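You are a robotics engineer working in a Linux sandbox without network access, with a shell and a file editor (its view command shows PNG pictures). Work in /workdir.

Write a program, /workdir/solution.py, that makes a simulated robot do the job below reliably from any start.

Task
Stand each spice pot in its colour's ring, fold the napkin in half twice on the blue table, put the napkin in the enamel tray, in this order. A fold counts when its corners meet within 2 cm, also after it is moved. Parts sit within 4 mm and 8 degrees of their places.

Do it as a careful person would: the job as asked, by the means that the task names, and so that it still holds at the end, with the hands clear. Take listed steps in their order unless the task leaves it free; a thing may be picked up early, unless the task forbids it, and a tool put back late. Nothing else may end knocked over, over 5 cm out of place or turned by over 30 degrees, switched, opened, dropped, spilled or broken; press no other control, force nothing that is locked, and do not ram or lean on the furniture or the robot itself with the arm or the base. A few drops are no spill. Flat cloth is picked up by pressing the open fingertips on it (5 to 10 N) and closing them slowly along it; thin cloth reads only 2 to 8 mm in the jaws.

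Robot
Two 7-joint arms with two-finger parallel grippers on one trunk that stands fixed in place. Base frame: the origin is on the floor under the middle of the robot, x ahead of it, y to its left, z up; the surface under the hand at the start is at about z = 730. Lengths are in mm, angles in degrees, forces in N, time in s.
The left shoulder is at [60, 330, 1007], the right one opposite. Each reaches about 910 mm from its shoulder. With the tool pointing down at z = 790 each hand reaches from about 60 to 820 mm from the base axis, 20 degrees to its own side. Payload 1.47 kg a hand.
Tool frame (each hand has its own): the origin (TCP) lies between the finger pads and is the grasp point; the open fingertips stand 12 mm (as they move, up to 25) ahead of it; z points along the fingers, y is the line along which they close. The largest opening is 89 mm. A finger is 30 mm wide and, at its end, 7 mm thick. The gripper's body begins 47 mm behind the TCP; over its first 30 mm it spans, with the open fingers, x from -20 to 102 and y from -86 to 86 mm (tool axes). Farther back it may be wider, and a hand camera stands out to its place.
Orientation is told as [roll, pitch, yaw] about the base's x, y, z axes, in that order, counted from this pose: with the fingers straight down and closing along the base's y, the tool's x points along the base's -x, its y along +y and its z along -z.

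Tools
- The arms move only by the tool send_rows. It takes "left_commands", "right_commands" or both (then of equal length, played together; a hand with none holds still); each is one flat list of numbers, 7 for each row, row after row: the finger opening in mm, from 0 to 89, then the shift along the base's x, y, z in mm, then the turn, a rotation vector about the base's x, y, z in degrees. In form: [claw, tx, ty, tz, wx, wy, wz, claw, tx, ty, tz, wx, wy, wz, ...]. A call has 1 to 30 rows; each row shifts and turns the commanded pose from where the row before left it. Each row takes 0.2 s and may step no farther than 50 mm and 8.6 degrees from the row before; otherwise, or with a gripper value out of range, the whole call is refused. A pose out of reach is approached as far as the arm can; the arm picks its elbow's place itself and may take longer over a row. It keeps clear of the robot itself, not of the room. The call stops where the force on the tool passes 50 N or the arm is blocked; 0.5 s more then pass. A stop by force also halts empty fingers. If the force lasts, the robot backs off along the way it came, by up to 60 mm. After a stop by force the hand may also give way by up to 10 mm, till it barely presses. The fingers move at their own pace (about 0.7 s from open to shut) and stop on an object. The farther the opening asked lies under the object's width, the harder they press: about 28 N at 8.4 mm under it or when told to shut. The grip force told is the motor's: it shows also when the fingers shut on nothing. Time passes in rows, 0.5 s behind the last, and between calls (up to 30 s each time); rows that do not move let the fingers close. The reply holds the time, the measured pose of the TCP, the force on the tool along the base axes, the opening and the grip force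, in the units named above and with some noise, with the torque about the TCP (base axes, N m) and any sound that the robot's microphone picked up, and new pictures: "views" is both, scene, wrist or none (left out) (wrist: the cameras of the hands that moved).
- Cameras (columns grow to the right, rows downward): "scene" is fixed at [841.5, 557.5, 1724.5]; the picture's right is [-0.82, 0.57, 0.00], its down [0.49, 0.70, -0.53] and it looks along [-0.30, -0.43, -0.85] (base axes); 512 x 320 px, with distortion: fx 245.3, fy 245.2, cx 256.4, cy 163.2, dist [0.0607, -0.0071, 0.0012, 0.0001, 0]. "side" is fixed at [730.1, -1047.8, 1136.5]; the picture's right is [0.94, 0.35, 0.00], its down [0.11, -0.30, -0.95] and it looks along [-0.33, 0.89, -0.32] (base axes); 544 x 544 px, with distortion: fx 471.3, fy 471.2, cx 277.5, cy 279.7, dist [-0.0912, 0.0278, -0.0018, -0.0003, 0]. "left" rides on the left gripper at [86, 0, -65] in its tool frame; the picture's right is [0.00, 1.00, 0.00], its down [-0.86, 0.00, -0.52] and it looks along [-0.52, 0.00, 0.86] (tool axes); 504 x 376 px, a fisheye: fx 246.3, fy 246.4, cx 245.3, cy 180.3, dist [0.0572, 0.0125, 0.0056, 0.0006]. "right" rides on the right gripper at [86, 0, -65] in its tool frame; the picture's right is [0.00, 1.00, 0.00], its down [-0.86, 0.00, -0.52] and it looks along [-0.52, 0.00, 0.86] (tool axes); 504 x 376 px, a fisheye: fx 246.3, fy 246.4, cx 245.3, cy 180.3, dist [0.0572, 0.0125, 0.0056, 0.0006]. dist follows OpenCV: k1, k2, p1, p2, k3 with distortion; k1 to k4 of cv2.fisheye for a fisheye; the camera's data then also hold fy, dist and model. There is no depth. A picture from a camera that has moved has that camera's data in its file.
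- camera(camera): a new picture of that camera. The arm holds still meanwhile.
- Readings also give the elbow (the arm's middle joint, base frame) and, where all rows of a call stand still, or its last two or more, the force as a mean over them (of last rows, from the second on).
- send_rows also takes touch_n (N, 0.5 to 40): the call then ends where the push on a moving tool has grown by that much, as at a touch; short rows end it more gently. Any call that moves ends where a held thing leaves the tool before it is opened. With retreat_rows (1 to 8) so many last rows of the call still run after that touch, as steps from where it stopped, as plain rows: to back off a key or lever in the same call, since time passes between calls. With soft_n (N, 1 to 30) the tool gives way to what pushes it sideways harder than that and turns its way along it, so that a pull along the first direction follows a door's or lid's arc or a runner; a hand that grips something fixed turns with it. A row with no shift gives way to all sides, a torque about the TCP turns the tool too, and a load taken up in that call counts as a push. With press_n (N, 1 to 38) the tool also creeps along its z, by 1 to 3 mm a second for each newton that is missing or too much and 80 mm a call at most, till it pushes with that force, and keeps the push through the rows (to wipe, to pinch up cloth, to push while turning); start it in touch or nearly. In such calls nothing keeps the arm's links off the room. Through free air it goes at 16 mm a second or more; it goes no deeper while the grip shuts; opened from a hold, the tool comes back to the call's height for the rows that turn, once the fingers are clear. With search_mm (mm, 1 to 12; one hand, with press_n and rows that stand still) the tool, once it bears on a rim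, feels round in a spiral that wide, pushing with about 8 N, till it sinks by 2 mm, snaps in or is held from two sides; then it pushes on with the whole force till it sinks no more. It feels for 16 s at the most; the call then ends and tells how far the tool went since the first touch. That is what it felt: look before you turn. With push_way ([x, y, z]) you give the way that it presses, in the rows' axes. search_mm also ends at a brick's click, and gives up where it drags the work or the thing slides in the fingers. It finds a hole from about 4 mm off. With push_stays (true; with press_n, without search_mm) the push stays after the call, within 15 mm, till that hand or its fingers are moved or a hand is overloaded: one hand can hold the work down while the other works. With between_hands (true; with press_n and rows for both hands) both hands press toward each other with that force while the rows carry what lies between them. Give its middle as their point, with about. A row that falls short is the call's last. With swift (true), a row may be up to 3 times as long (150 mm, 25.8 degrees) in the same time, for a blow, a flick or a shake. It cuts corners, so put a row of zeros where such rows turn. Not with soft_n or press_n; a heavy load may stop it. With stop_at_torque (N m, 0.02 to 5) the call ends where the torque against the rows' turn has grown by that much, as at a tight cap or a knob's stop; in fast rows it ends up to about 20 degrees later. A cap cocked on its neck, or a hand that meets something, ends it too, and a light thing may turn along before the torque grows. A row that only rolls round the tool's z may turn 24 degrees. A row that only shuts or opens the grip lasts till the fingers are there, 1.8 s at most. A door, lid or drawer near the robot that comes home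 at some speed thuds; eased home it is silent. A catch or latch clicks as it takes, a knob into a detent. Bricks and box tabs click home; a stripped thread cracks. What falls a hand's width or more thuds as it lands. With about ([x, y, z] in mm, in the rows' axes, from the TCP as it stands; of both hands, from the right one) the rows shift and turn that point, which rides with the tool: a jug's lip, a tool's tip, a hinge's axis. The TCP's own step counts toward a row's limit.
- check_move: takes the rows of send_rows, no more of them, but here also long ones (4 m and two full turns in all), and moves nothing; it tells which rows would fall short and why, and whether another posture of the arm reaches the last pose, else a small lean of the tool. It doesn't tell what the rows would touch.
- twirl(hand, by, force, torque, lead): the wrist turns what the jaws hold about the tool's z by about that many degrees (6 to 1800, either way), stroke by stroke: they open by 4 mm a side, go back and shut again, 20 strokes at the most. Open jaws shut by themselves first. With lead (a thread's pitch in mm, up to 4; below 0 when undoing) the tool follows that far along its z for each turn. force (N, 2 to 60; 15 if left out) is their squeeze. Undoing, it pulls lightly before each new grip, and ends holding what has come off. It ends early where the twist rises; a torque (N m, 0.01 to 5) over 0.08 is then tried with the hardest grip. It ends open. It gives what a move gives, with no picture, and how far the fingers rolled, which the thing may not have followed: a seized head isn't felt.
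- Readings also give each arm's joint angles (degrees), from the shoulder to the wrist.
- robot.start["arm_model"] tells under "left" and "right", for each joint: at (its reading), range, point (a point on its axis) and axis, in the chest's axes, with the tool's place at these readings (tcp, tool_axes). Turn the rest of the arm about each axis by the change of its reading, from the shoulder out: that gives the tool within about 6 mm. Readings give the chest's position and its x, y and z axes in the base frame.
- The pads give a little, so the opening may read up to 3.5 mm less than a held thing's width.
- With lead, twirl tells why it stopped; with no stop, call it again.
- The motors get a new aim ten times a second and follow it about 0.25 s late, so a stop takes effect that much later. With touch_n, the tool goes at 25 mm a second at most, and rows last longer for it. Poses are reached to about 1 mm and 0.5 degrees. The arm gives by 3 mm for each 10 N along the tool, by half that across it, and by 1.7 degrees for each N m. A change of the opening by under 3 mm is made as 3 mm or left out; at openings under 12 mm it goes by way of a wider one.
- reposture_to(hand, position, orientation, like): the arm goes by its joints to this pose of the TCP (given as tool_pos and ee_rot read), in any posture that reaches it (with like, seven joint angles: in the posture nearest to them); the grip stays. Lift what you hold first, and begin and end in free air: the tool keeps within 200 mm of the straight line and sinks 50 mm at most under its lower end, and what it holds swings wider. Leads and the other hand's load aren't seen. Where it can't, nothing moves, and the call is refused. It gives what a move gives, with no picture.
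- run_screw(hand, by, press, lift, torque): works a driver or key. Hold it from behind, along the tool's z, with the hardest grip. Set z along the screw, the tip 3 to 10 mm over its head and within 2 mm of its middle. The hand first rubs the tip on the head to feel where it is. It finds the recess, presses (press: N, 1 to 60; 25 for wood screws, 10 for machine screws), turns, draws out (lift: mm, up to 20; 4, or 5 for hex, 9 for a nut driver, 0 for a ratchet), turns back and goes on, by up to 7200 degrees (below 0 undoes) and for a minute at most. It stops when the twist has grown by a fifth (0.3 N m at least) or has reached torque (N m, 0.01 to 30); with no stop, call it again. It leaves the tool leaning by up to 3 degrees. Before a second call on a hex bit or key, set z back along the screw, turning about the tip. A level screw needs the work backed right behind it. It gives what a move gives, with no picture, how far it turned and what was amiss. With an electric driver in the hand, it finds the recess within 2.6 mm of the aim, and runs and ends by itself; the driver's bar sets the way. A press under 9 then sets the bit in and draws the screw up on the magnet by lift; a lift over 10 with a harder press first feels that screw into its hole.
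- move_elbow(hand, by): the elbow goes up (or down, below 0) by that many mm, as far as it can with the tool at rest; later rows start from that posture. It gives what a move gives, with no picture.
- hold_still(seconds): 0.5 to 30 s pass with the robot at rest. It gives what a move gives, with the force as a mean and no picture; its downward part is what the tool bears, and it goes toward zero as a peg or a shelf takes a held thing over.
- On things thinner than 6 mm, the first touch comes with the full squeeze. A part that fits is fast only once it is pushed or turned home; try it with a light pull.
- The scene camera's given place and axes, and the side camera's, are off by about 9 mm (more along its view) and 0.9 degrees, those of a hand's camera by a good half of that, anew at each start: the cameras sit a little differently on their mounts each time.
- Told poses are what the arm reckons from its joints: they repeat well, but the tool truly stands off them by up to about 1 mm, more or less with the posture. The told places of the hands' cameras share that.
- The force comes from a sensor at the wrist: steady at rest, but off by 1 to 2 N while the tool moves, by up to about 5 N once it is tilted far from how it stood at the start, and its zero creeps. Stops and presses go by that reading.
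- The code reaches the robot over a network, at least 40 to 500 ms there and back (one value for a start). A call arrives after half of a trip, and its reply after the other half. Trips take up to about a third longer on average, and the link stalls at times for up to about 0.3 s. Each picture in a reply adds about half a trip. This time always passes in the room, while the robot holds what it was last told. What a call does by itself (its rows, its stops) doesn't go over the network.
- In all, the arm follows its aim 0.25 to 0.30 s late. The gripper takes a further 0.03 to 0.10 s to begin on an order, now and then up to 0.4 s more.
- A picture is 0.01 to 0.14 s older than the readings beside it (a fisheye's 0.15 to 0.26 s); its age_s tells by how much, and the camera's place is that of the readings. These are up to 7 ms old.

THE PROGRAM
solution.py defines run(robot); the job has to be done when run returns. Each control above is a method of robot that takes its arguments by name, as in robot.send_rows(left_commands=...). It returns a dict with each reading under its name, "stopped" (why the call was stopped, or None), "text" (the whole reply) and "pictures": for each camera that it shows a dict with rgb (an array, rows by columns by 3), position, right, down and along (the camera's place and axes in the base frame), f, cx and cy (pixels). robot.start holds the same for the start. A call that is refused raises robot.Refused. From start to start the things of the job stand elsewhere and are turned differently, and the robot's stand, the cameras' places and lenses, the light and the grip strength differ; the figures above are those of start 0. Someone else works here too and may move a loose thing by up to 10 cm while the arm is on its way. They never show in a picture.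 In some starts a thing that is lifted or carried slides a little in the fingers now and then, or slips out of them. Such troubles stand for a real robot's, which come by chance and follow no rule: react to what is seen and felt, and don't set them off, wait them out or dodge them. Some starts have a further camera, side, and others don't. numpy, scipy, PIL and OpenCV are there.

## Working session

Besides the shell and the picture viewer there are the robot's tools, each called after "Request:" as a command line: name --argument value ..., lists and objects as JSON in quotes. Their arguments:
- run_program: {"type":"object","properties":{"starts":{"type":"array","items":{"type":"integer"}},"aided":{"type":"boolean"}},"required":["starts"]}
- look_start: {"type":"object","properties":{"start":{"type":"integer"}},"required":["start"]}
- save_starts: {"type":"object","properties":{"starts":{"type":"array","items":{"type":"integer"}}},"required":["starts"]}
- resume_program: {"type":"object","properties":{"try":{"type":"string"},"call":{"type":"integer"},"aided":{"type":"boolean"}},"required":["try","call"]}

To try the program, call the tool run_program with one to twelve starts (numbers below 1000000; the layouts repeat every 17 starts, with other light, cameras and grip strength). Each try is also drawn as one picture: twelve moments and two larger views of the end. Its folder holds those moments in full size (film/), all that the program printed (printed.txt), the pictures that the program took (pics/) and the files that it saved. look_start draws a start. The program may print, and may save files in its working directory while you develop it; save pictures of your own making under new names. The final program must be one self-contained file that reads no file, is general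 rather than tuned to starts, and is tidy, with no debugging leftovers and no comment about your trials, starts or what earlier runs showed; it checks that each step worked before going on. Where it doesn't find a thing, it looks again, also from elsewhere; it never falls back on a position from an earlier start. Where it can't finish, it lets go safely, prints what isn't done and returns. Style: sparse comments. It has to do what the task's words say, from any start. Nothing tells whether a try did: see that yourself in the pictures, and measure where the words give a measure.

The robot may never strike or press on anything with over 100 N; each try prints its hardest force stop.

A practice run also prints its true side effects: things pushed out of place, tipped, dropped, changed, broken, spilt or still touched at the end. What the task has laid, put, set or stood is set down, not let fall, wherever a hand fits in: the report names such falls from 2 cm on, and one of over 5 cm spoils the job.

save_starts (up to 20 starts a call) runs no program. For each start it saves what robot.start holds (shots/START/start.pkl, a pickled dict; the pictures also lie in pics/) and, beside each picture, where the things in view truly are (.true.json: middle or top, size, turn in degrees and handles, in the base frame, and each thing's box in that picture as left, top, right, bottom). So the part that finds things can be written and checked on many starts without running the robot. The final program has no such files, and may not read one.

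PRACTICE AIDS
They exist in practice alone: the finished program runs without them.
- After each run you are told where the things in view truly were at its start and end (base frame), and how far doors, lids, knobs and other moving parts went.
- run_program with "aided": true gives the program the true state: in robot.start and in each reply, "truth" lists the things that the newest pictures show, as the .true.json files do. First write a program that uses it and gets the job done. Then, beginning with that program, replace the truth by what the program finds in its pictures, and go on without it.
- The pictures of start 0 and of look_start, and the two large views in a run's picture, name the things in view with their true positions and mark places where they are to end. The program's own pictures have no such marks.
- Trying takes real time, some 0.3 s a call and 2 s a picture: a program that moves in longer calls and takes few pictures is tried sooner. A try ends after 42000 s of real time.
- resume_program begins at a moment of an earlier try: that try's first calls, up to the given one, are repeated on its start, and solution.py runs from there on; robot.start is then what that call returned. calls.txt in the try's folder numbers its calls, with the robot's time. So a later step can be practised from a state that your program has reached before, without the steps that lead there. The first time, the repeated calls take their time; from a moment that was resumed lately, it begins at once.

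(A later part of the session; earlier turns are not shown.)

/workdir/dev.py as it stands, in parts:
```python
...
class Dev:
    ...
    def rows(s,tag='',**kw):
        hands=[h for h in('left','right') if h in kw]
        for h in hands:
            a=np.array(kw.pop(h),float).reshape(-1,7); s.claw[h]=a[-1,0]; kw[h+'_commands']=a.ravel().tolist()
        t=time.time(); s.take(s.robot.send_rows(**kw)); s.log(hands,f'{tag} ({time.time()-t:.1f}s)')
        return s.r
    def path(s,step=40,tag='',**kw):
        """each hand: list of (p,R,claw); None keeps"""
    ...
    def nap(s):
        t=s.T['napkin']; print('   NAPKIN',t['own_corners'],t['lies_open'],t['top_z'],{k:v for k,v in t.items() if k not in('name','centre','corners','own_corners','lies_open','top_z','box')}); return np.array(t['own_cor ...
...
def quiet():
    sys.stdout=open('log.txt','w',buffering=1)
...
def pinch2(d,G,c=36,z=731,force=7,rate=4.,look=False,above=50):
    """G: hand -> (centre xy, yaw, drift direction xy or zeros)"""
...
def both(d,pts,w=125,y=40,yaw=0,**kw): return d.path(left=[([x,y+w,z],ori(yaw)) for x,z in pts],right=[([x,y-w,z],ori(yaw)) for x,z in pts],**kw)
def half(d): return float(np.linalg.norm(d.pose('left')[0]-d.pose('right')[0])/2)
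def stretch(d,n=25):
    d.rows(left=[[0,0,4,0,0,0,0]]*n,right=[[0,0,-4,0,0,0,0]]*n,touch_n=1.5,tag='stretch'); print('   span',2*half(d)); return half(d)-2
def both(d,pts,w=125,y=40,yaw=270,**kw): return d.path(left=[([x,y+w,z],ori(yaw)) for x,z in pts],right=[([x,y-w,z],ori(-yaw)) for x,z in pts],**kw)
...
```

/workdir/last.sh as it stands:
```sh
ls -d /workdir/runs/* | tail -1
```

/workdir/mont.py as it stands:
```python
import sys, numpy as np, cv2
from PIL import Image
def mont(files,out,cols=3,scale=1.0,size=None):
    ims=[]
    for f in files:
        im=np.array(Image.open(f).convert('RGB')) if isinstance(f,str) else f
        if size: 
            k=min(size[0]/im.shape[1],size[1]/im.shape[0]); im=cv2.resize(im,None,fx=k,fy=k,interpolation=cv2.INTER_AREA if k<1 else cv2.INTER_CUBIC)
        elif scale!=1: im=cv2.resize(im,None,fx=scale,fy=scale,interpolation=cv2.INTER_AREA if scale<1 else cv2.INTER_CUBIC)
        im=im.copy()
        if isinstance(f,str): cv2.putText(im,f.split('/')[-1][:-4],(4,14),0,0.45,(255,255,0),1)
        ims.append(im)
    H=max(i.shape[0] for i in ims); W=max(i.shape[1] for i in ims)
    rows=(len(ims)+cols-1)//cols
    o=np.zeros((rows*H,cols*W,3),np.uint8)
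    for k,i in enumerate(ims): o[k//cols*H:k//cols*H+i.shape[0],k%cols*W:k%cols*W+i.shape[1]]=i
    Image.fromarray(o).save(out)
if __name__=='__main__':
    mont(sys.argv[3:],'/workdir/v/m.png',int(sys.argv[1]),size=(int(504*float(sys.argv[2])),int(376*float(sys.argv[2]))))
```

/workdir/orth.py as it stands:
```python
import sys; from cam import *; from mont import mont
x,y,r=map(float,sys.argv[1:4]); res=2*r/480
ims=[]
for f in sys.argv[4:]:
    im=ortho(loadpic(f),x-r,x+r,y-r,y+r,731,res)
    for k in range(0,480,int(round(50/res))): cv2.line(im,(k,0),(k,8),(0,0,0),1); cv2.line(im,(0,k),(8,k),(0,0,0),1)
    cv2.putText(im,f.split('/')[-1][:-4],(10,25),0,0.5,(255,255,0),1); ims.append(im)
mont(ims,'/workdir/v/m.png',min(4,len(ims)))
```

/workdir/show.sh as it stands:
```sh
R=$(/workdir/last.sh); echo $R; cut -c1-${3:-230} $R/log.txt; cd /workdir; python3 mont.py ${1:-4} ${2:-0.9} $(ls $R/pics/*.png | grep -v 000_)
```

View /workdir/start0/pics/000_scene.png

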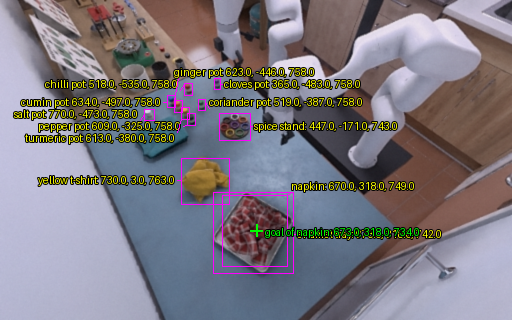

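View /workdir/v/map.png

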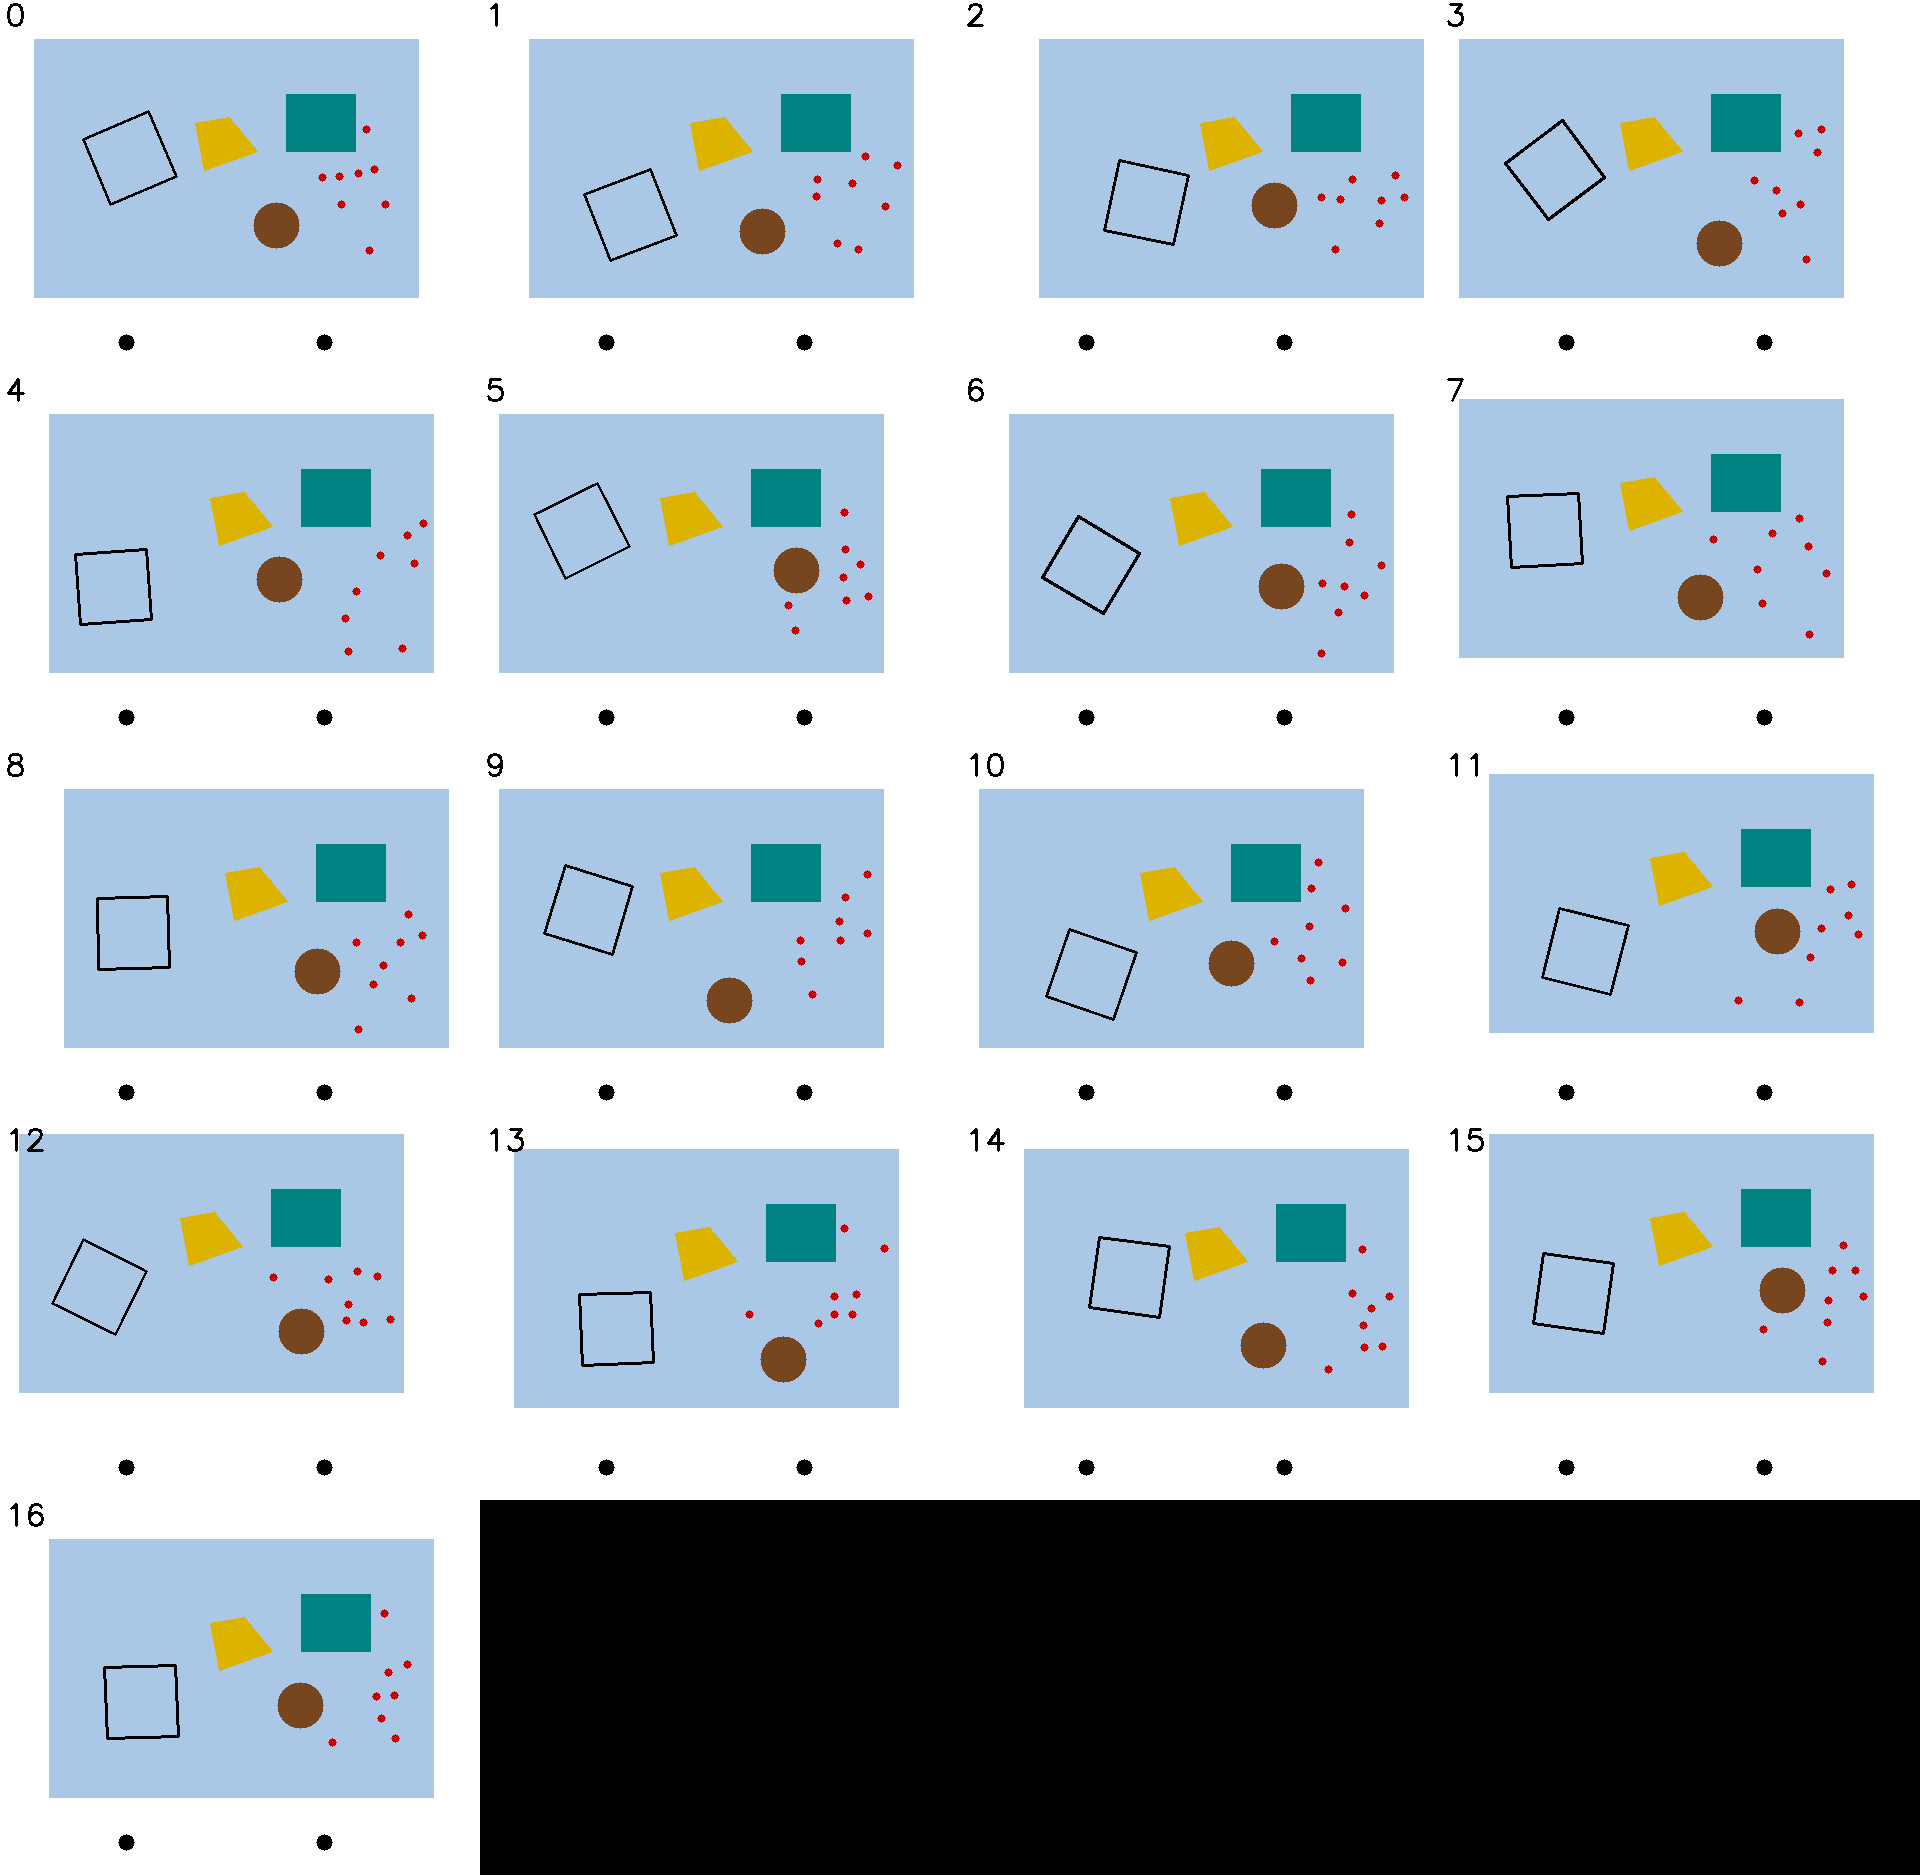

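View /workdir/runs/013_start5/film.png

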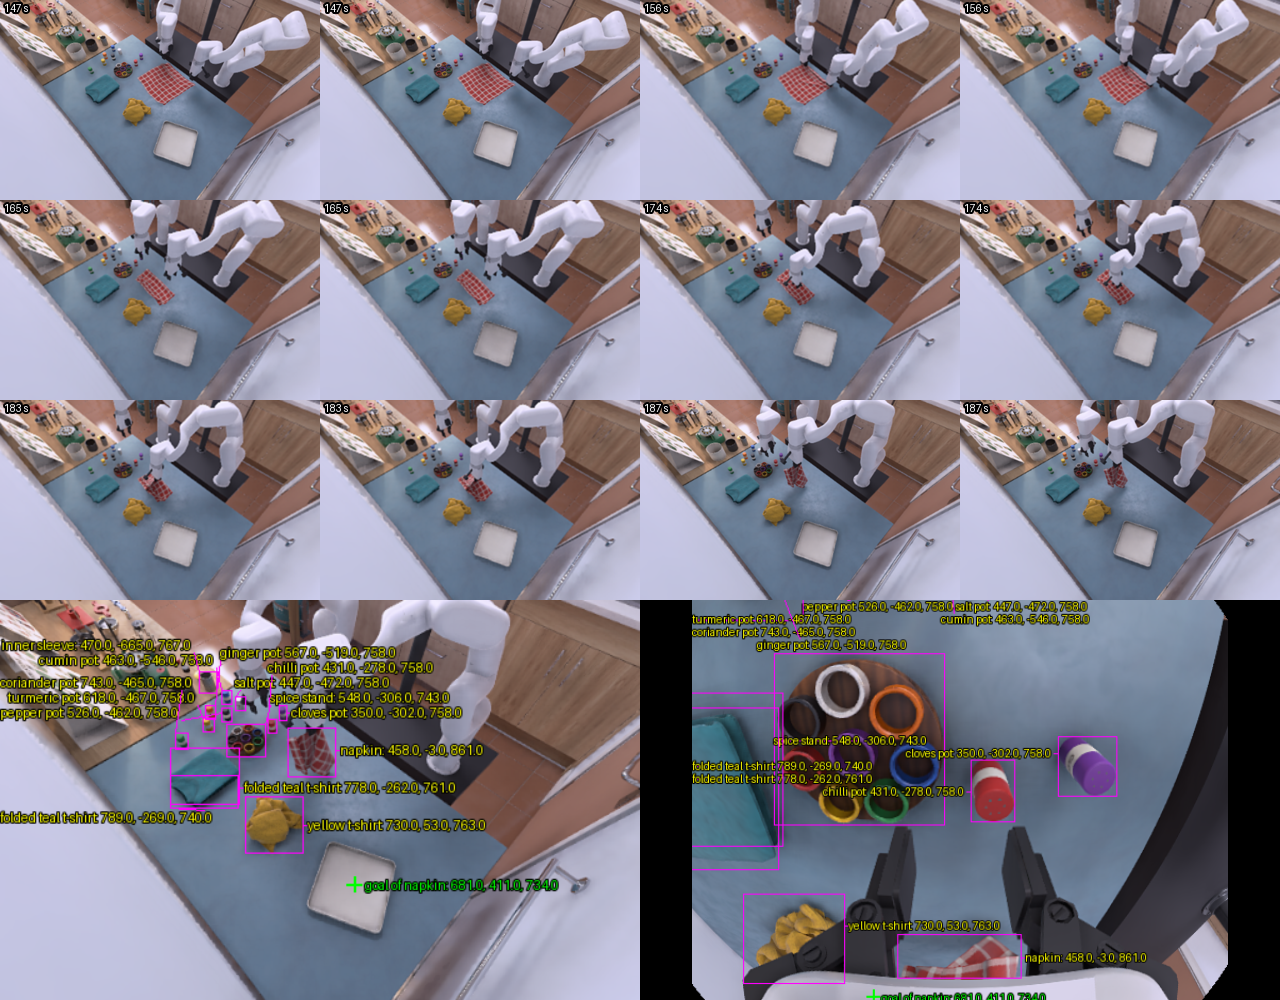

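```bash
cd /workdir && cat runs/013_start5/log.txt | cut -c1-260; ls runs/011_start5/pics/*.png runs/013_start5/pics/*.png runs/012_start5/pics/*.png; cat runs/011_start5/solution.py; cat runs/012_start5/solution.py
```

```text
   NAPKIN [[529.0, 163.0, 740.0], [472.0, -142.0, 732.0], [535.0, -170.0, 731.0], [526.0, 144.0, 731.0]] 0.44 755.0 {}
 (1.7s) t 167.7  | r [400.1, -380.0, 979.5] y89.7 F[0.1, 0.0, 0.2] gap 43.6 g0.2
 (1.9s) t 170.8  | l [449.7, 100.3, 950.5] y180.0 F[-0.2, 0.2, -0.5] gap 43.6 g0.1
 (2.0s) t 172.8  | l [460.9, -5.0, 759.5] y175.6 F[-0.5, 0.3, -0.4] gap 39.6 g0.1
press (5.1s) t 174.0  | l [461.3, -6.1, 755.1] y175.1 F[-2.4, 1.4, 9.1] gap 39.6 g1.3
pinch (31.1s) t 182.3  | l [462.0, -5.7, 755.7] y175.4 F[0.4, 0.8, 6.1] gap 2.4 g3.2
   NAPKIN [[522.0, 151.0, 737.0], [468.0, -125.0, 740.0], [527.0, -170.0, 731.0], [522.0, 135.0, 731.0]] 0.4 758.0 {}
 (5.1s) t 183.3  | l [457.5, -3.6, 825.4] y175.3 F[-0.4, -0.2, -0.7] gap 2.0 g2.8
   NAPKIN [[520.0, 130.0, 739.0], [468.0, -100.0, 734.0], [520.0, -163.0, 731.0], [515.0, 122.0, 731.0]] 0.37 816.0 {}
 (6.9s) t 184.8  | l [460.7, -5.0, 980.2] y175.4 F[-0.4, -0.1, -1.0] gap 2.0 g2.9
   NAPKIN [[510.0, 24.0, 792.0], [472.0, -47.0, 815.0], [419.0, -8.0, 736.0], [423.0, 70.0, 765.0]] 0.14 971.0 {}
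 (8.8s) t 187.0  | r [459.5, -300.6, 880.0] y90.1 F[0.2, 0.1, 0.2] gap 43.6 g0.1
runs/011_start5/pics/080_left.png
runs/011_start5/pics/080_right.png
runs/011_start5/pics/086_left.png
runs/011_start5/pics/086_right.png
runs/011_start5/pics/087_left.png
runs/011_start5/pics/087_right.png
runs/011_start5/pics/091_scene.png
runs/011_start5/pics/095_left.png
runs/011_start5/pics/095_right.png
runs/012_start5/pics/098_left.png
runs/012_start5/pics/098_right.png
runs/012_start5/pics/103_left.png
runs/012_start5/pics/103_right.png
runs/012_start5/pics/104_left.png
runs/012_start5/pics/104_right.png
runs/012_start5/pics/107_left.png
runs/012_start5/pics/107_right.png
runs/013_start5/pics/108_left.png
runs/013_start5/pics/108_right.png
runs/013_start5/pics/113_left.png
runs/013_start5/pics/115_left.png
runs/013_start5/pics/116_left.png
runs/013_start5/pics/118_left.png
runs/013_start5/pics/119_right.png
import sys; sys.path.insert(0,'/workdir')
from dev import *
def run(robot):
    quiet(); d=Dev(robot); C=d.nap()[:,:2]
    for y in(90,180,270): both(d,[(350,950)],w=220,yaw=y)
    print(d.r['left_joint angles'],d.r['right_joint angles'])
    aL=unit([1,0.05]); bL=-np.array([-aL[1],aL[0]]); 
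    aR=unit([1,-0.05]); bR=np.array([-aR[1],aR[0]])
    pinch2(d,{'left':(C[0]+27*aL+20*bL,yaw_of(aL)+270,aL),'right':(C[1]+27*aR+20*bR,yaw_of(aR)-270,aR)},rate=6,look=True); d.nap()
    print(d.r['left_joint angles'],d.r['right_joint angles'])
    w=half(d)-8
    both(d,[(350,850),(500,1050),(600,1120)],w=w)
    w=stretch(d); d.nap(); d.cam('scene')
    print(d.r['left_joint angles'],d.r['right_joint angles'])
    both(d,[(620,1085),(520,1020),(320,820),(255,762)],w=w,step=30); d.nap()
    d.rows(left=[[44,0,0,0,0,0,0]]*2,right=[[44,0,0,0,0,0,0]]*2)
    both(d,[(255,850)],w=w); 
    both(d,[(420,980)],w=130,views='wrist');  C=d.nap()[:,:2]
import sys; sys.path.insert(0,'/workdir')
from dev import *
def run(robot):
    quiet(); d=Dev(robot); C=d.nap()[:,:2]
    aL=unit([1,-0.1]); bL=-np.array([-aL[1],aL[0]]); 
    aR=unit([1,-0.1]); bR=np.array([-aR[1],aR[0]])
    pinch2(d,{'left':(C[0]+24*aL+20*bL,yaw_of(aL)+270,aL),'right':(C[1]+24*aR+20*bR,yaw_of(aR)-270,aR)},c=30,rate=6); C=d.nap()[:,:2]
    tL=np.array([545,155])-10*aL+20*bL; tR=C[2]-10*aR+20*bR
    d.path(left=[(p,) for p in arc(d.pose('left')[0],tL,110,z1=768)],right=[(p,) for p in arc(d.pose('right')[0],tR,110,z1=768)],views='wrist'); d.nap()
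    d.rows(left=[[44,0,0,0,0,0,0]]*2,right=[[44,0,0,0,0,0,0]]*2,views='wrist'); d.nap()
    d.rows(left=[[44,5,0,15,0,0,0]]*4,right=[[44,5,0,15,0,0,0]]*4); d.nap()
    both(d,[(450,980)],w=130,y=0,views='wrist');  C=d.nap()[:,:2]
```

```bash
cd /workdir && python3 mont.py 3 1.2 runs/011_start5/pics/080_left.png runs/011_start5/pics/086_left.png runs/011_start5/pics/086_right.png runs/011_start5/pics/095_left.png runs/011_start5/pics/095_right.png runs/012_start5/pics/103_left.png runs/012_start5/pics/104_left.png runs/012_start5/pics/107_left.png runs/012_start5/pics/107_right.png
```

```text
(no output)
```

View /workdir/v/m.png

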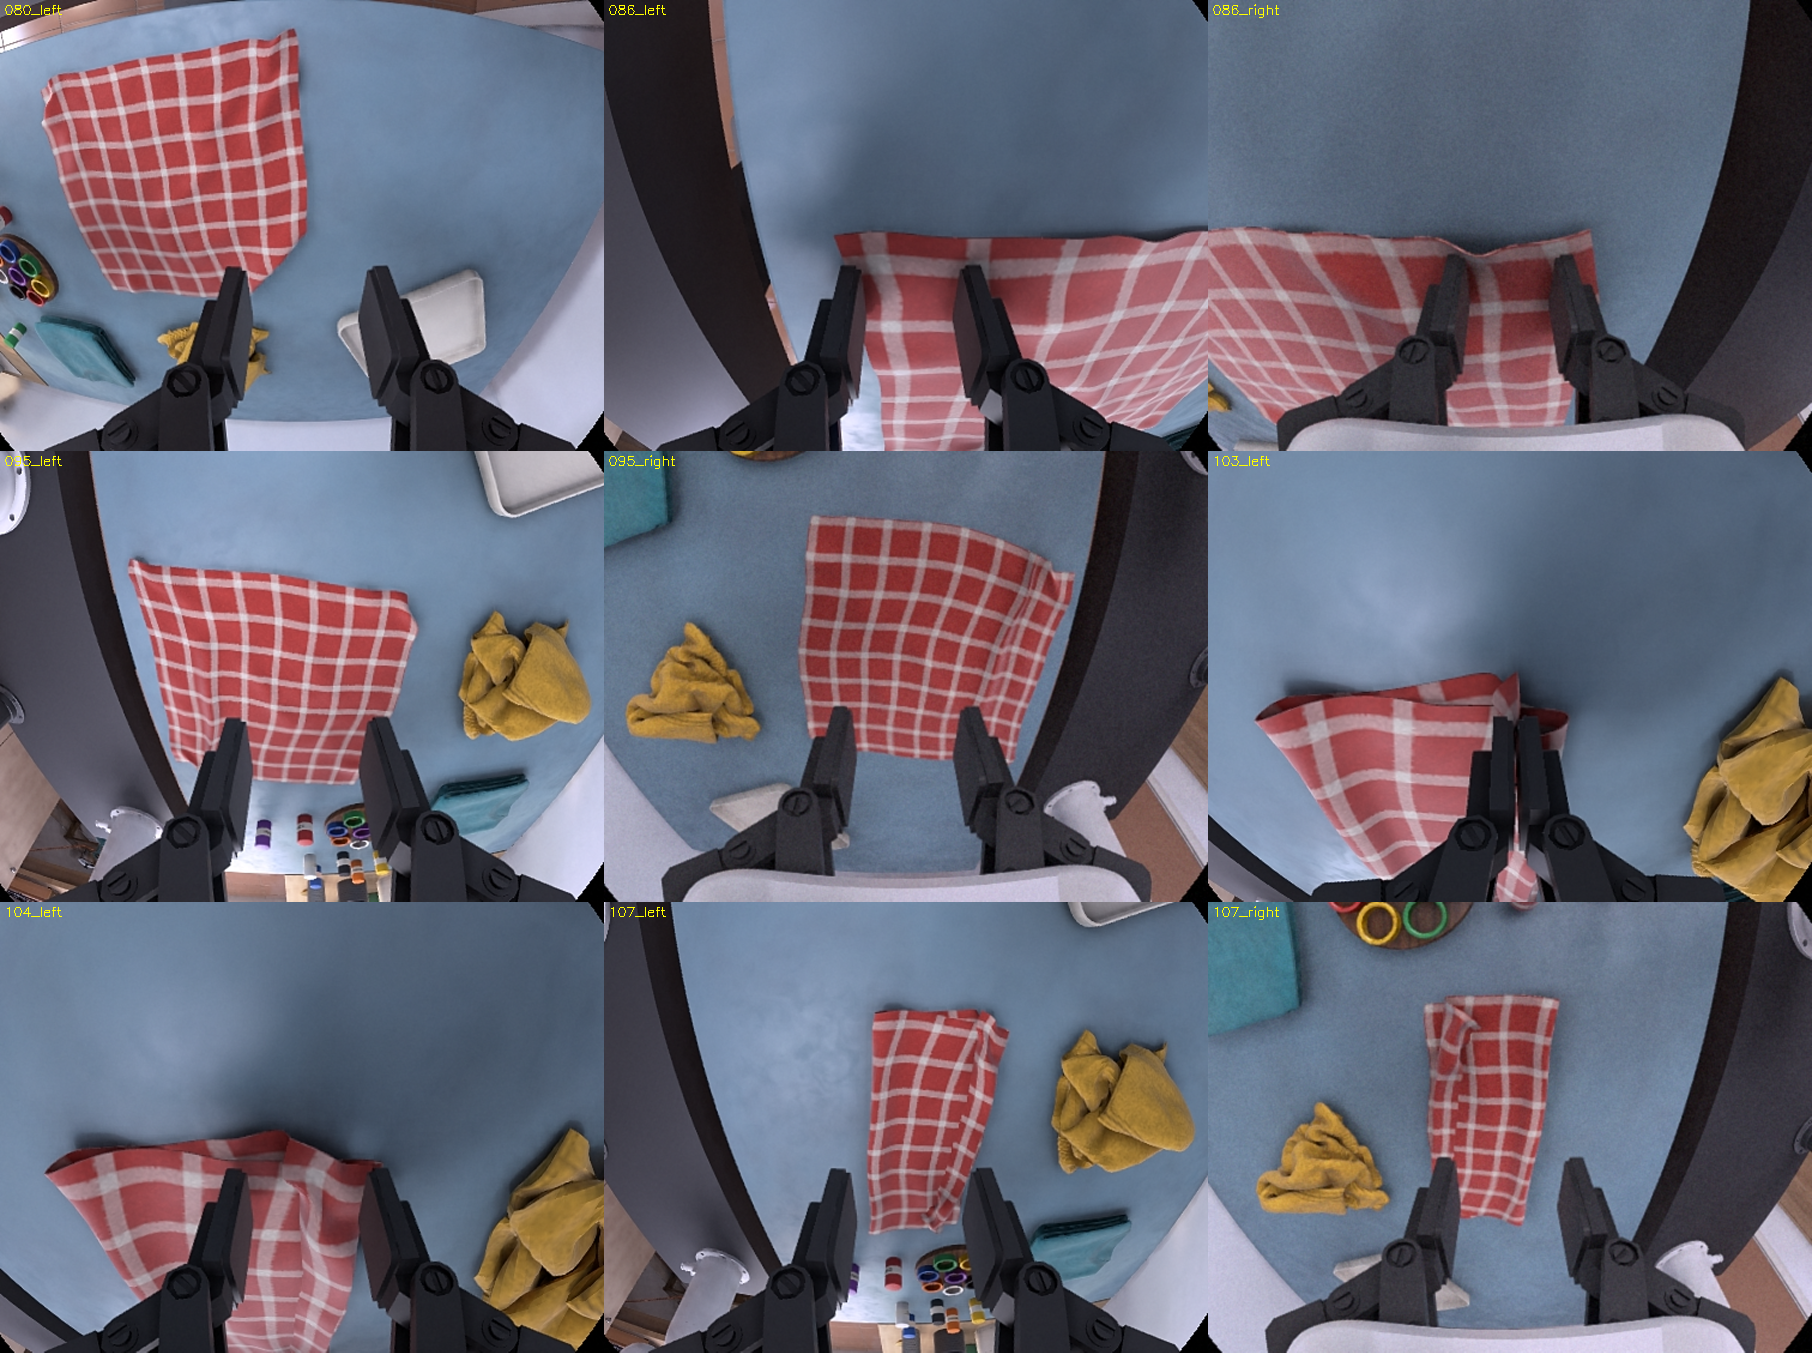

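```bash
cd /workdir && python3 orth.py 380 20 230 runs/011_start5/pics/095_left.png runs/011_start5/pics/095_right.png && python3 - <<'E'
from PIL import Image
im=Image.open('/workdir/v/m.png'); im.resize((im.width*2,im.height*2),Image.BICUBIC).save('/workdir/v/m.png')
E
tail -8 runs/011_start5/log.txt | cut -c1-250
```

```text
   NAPKIN [[594.0, 221.0, 1092.0], [574.0, -114.0, 1071.0], [580.0, -163.0, 835.0], [589.0, 149.0, 797.0]] 0.14 1104.0 {}
[-132.7, -24.5, 132.8, 67.2, 17.8, 95.3, 94.6] [11.5, 27.6, 18.2, 55.8, -8.4, 97.9, 116.5]
 (20.9s) t 144.1  | l [254.4, 185.5, 762.2] y-90.0 F[-0.4, -0.5, -0.4] gap 1.5 g28.2 | r [254.7, -105.0, 762.2] y90.2 F[0.3, 0.1, 0.5] gap 1.5 g28.1
   NAPKIN [[244.0, 218.0, 743.0], [222.0, -116.0, 731.0], [513.0, -170.0, 731.0], [533.0, 143.0, 731.0]] 0.93 750.0 {}
 (4.1s) t 145.5  | l [254.4, 184.5, 762.9] y-90.0 F[-0.3, 0.0, -0.3] gap 43.6 g0.1 | r [254.4, -105.1, 761.8] y90.1 F[0.2, -0.1, 0.3] gap 43.6 g0.0
 (1.6s) t 146.7  | l [255.0, 185.3, 849.5] y-90.1 F[-0.6, 0.0, -0.5] gap 43.6 g0.1 | r [254.5, -104.7, 850.1] y90.1 F[0.0, -0.1, 0.4] gap 43.6 g0.1
 (2.5s) t 149.3  | l [420.0, 169.4, 980.6] y-90.0 F[-0.2, -0.1, -0.3] gap 43.6 g0.0 | r [420.3, -89.0, 979.7] y90.1 F[0.0, -0.3, 0.0] gap 43.6 g0.1
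   NAPKIN [[232.0, 209.0, 731.0], [215.0, -117.0, 731.0], [513.0, -170.0, 731.0], [533.0, 143.0, 731.0]] 0.95 746.0 {}
```

View /workdir/v/m.png

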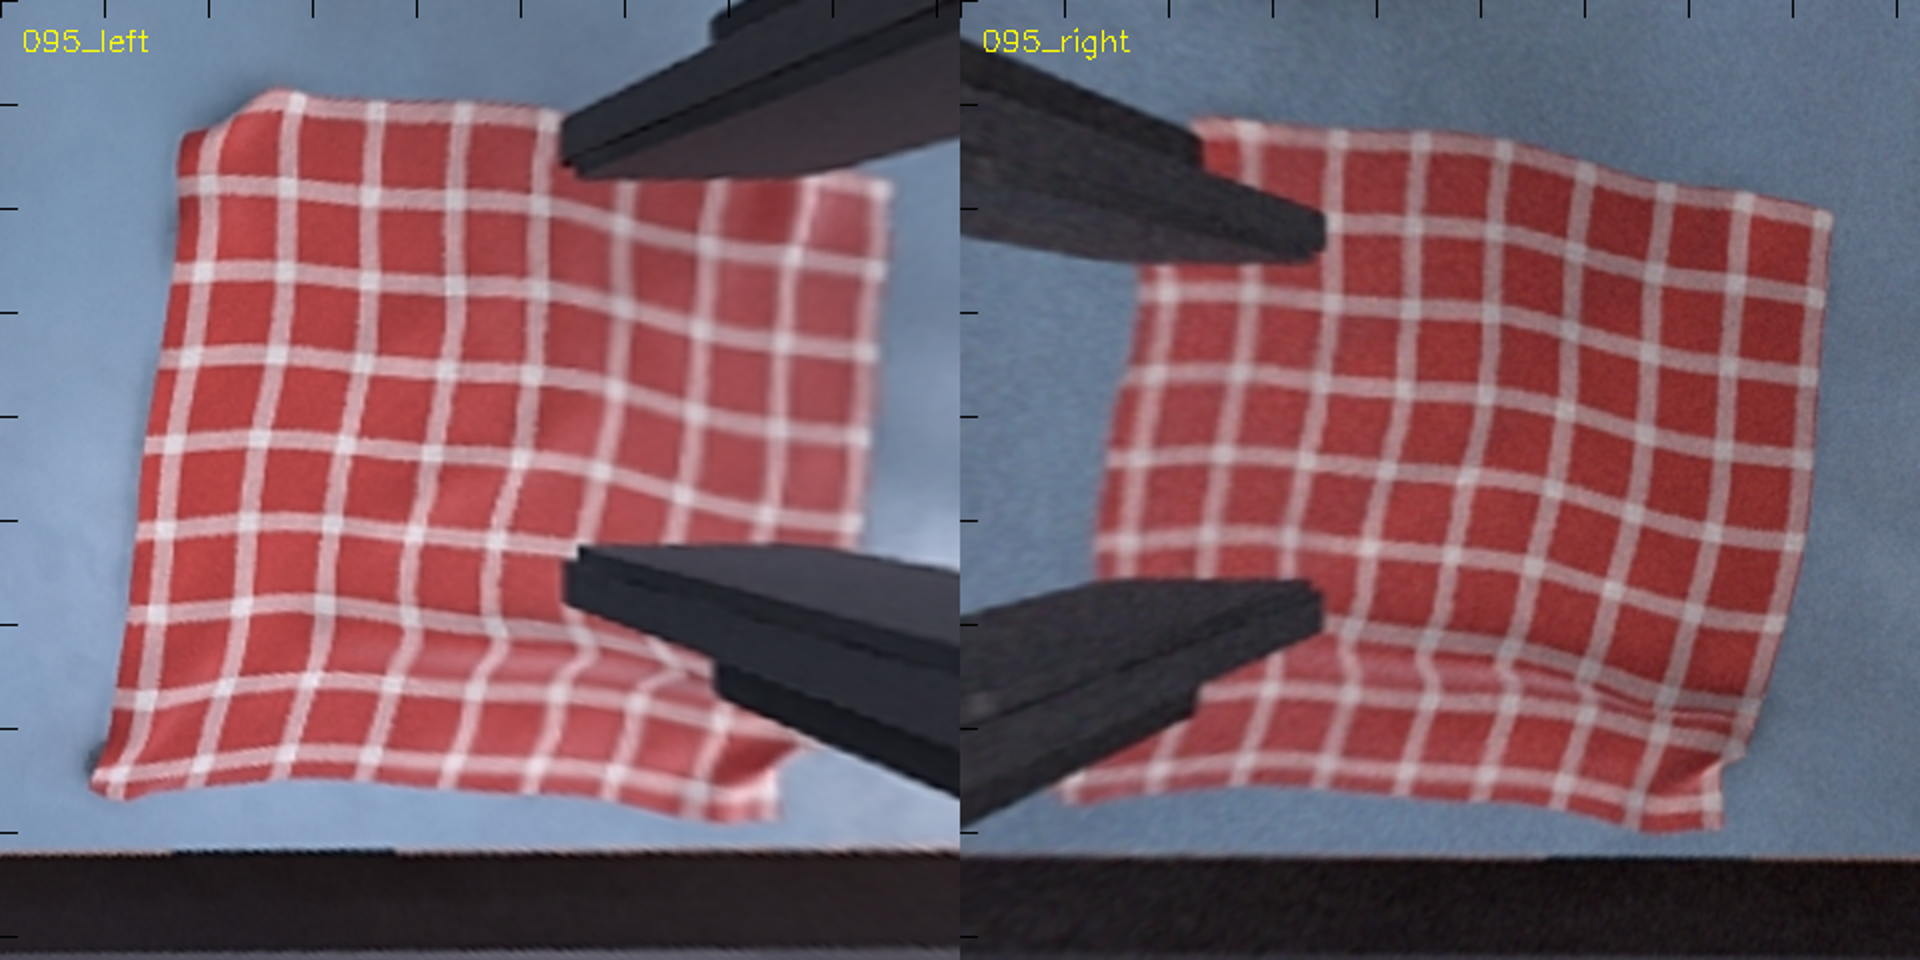

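```bash
cd /workdir && cat > solution.py <<'E'
import sys; sys.path.insert(0,'/workdir')
from dev import *
def run(robot):
    quiet(); d=Dev(robot); C=d.nap()[:,:2]
    pinch2(d,{'left':([391,160],270-7,[0,0]),'right':([353,-136],-270-6,[0,0])},c=36,rate=6,look=True); C=d.nap()[:,:2]
    w=half(d)-4
    both(d,[(380,850),(440,950)],w=w,y=20,step=30); d.nap()
    w=stretch(d); d.nap()
    both(d,[(540,950)],w=w,y=20,step=30,views='wrist'); d.nap()
    both(d,[(530,925),(470,890),(400,825),(345,765)],w=w,y=20,step=20,views='wrist'); d.nap()
    d.rows(left=[[40,0,0,0,0,0,0]]*2,right=[[40,0,0,0,0,0,0]]*2,views='wrist'); d.nap()
    both(d,[(345,850)],w=w,y=20); 
    both(d,[(440,980)],w=130,y=20,views='wrist');  C=d.nap()[:,:2]
E
```

```text
(no output)
```

Request:
resume_program --try "011_start5" --call 68 --aided true

```text
start 5: the program ran to its end; ended at 169 s after 10 calls; force stops 0; side effects: none; picture: runs/014_start5/film.png
truly, at the start (base frame, mm): spice stand middle [548.0, -306.0, 743.0], turned -89.0 degrees; salt pot middle [447.0, -472.0, 758.0], turned 93.0 degrees; pepper pot middle [526.0, -462.0, 758.0], turned -37.0 degrees; chilli pot middle [431.0, -278.0, 758.0], turned -115.0 degrees; turmeric pot middle [618.0, -467.0, 758.0], turned 65.0 degrees; coriander pot middle [743.0, -465.0, 758.0], turned -32.0 degrees; cumin pot middle [463.0, -546.0, 758.0], turned -77.0 degrees; ginger pot middle [567.0, -519.0, 758.0], turned -179.0 degrees; cloves pot middle [350.0, -302.0, 758.0], turned 116.0 degrees; napkin middle [679.0, 411.0, 749.0], its own corners [[565.0, 458.0, 735.0], [634.0, 261.0, 735.0], [787.0, 335.0, 735.0], [718.0, 545.0, 735.0]], 39% lying open; blue table top [640.0, 45.0, 730.0], turned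 -90.0 degrees; linen tray top [681.0, 411.0, 734.0], turned -64.0 degrees; folded teal t-shirt middle [778.0, -262.0, 761.0], turned -89.0 degrees; folded teal t-shirt middle [789.0, -269.0, 740.0], turned -91.0 degrees
truly, at the end (base frame, mm): spice stand middle [548.0, -306.0, 743.0], turned -89.0 degrees; salt pot middle [447.0, -472.0, 758.0], turned 93.0 degrees; pepper pot middle [526.0, -462.0, 758.0], turned -37.0 degrees; chilli pot middle [431.0, -278.0, 758.0], turned -115.0 degrees; turmeric pot middle [618.0, -467.0, 758.0], turned 65.0 degrees; coriander pot middle [743.0, -465.0, 758.0], turned -32.0 degrees; cumin pot middle [463.0, -546.0, 758.0], turned -77.0 degrees; ginger pot middle [567.0, -519.0, 758.0], turned -179.0 degrees; cloves pot middle [350.0, -302.0, 758.0], turned 116.0 degrees; napkin middle [413.0, 26.0, 732.0], its own corners [[485.0, 205.0, 737.0], [491.0, -124.0, 731.0], [491.0, -142.0, 731.0], [470.0, 171.0, 732.0]], 52% lying open; blue table top [640.0, 45.0, 730.0], turned -90.0 degrees; linen tray top [681.0, 411.0, 734.0], turned -64.0 degrees; yellow t-shirt middle [730.0, 53.0, 763.0], its own corners (two of the hem, then the upper outer ends) [[677.0, -26.0, 732.0], [657.0, 149.0, 735.0], [725.0, 120.0, 731.0], [733.0, 31.0, 731.0]], the middle of its top edge [747.0, 117.0, 732.0], 18% lying open; folded teal t-shirt middle [778.0, -262.0, 761.0], turned -89.0 degrees; enamel tray middle [681.0, 411.0, 742.0], turned -64.0 degrees; folded teal t-shirt middle [789.0, -269.0, 740.0], turned -91.0 degrees
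```

```bash
cd /workdir && ./show.sh 4 0.9
```

```text
/workdir/runs/014_start5
   NAPKIN [[232.0, 209.0, 731.0], [215.0, -117.0, 731.0], [513.0, -170.0, 731.0], [533.0, 143.0, 731.0]] 0.95 746.0 {}
 (2.5s) t 152.2  | l [391.1, 160.1, 758.5] y-96.9 F[-0.2, 0.1, -0.3] gap 35.6 g0.1 | r [353.1, -137.2, 758.8] y83.9 F[0.2, -0.1, 0.2] gap 35.6 g0.1
press (3.5s) t 153.4  | l [392.2, 159.6, 755.4] y-96.9 F[-2.5, 1.8, 10.5] gap 36.3 g1.7 | r [354.6, -136.6, 756.1] y83.9 F[-1.7, -1.9, 10.3] gap 36.1 g0.7
pinch (8.0s) t 156.1  | l [392.7, 159.3, 755.8] y-96.9 F[-1.4, -0.6, 7.0] gap 2.0 g27.5 | r [354.6, -136.3, 756.4] y84.1 F[-0.4, 0.3, 6.8] gap 2.0 g27.5
   NAPKIN [[252.0, 214.0, 731.0], [213.0, -115.0, 731.0], [499.0, -167.0, 731.0], [514.0, 145.0, 731.0]] 0.88 746.0 {}
 (10.7s) t 158.4  | l [439.2, 165.5, 948.1] y-90.3 F[-0.5, 0.2, -0.8] gap 2.0 g28.0 | r [438.7, -126.2, 947.2] y89.5 F[0.2, -0.1, 0.3] gap 2.0 g27.1
   NAPKIN [[446.0, 207.0, 777.0], [437.0, -124.0, 774.0], [436.0, -140.0, 775.0], [439.0, 162.0, 788.0]] 0.11 937.0 {}
stretch (5.2s) t 159.7 stopped in row 4 (left hand): the force on the tool changed by as much as w | l [438.5, 171.6, 947.3] y-90.3 F[-0.3, -0.4, -0.5] gap 2.0 g28.1 | r [438.6, -132.2, 947.2] y89.5 F[0.2, 0.6, 0.3] gap 2.0 g27.3
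   span 303.80003291639053
   NAPKIN [[433.0, 206.0, 776.0], [430.0, -123.0, 773.0], [430.0, -138.0, 776.0], [428.0, 166.0, 791.0]] 0.08 936.0 {}
 (7.5s) t 161.1  | l [540.3, 169.6, 949.9] y-89.8 F[-0.3, 0.2, -0.4] gap 2.0 g27.8 | r [540.4, -129.6, 949.8] y90.1 F[0.2, -0.2, 0.3] gap 2.0 g27.1
   NAPKIN [[544.0, 207.0, 778.0], [543.0, -122.0, 775.0], [541.0, -139.0, 777.0], [539.0, 176.0, 791.0]] 0.11 939.0 {}
 (16.8s) t 165.0  | l [345.0, 170.0, 765.0] y-90.0 F[-0.2, 0.3, -0.3] gap 2.0 g28.4 | r [343.7, -130.0, 764.2] y90.1 F[0.1, -0.3, 0.2] gap 2.0 g27.0
   NAPKIN [[485.0, 204.0, 737.0], [491.0, -124.0, 731.0], [491.0, -142.0, 731.0], [469.0, 171.0, 732.0]] 0.5 753.0 {}
 (4.5s) t 166.5  | l [345.0, 170.3, 764.9] y-90.0 F[-0.3, 0.5, -0.4] gap 40.0 g0.0 | r [344.0, -130.2, 764.3] y90.1 F[0.1, -0.2, 0.3] gap 40.0 g0.2
   NAPKIN [[485.0, 205.0, 737.0], [491.0, -124.0, 731.0], [491.0, -142.0, 731.0], [470.0, 171.0, 732.0]] 0.52 747.0 {}
 (1.3s) t 167.8  | l [344.6, 170.2, 849.9] y-89.9 F[-0.1, 0.1, -0.4] gap 40.0 g0.0 | r [344.7, -129.6, 851.0] y90.1 F[0.4, 0.3, 0.2] gap 40.0 g0.0
 (1.7s) t 169.4  | l [441.2, 150.2, 980.7] y-89.9 F[-0.1, 0.4, -0.5] gap 40.0 g0.0 | r [440.9, -110.0, 979.6] y90.0 F[0.5, -0.2, 0.0] gap 40.0 g0.0
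   NAPKIN [[485.0, 205.0, 737.0], [491.0, -124.0, 731.0], [491.0, -142.0, 731.0], [470.0, 171.0, 732.0]] 0.52 747.0 {}
```

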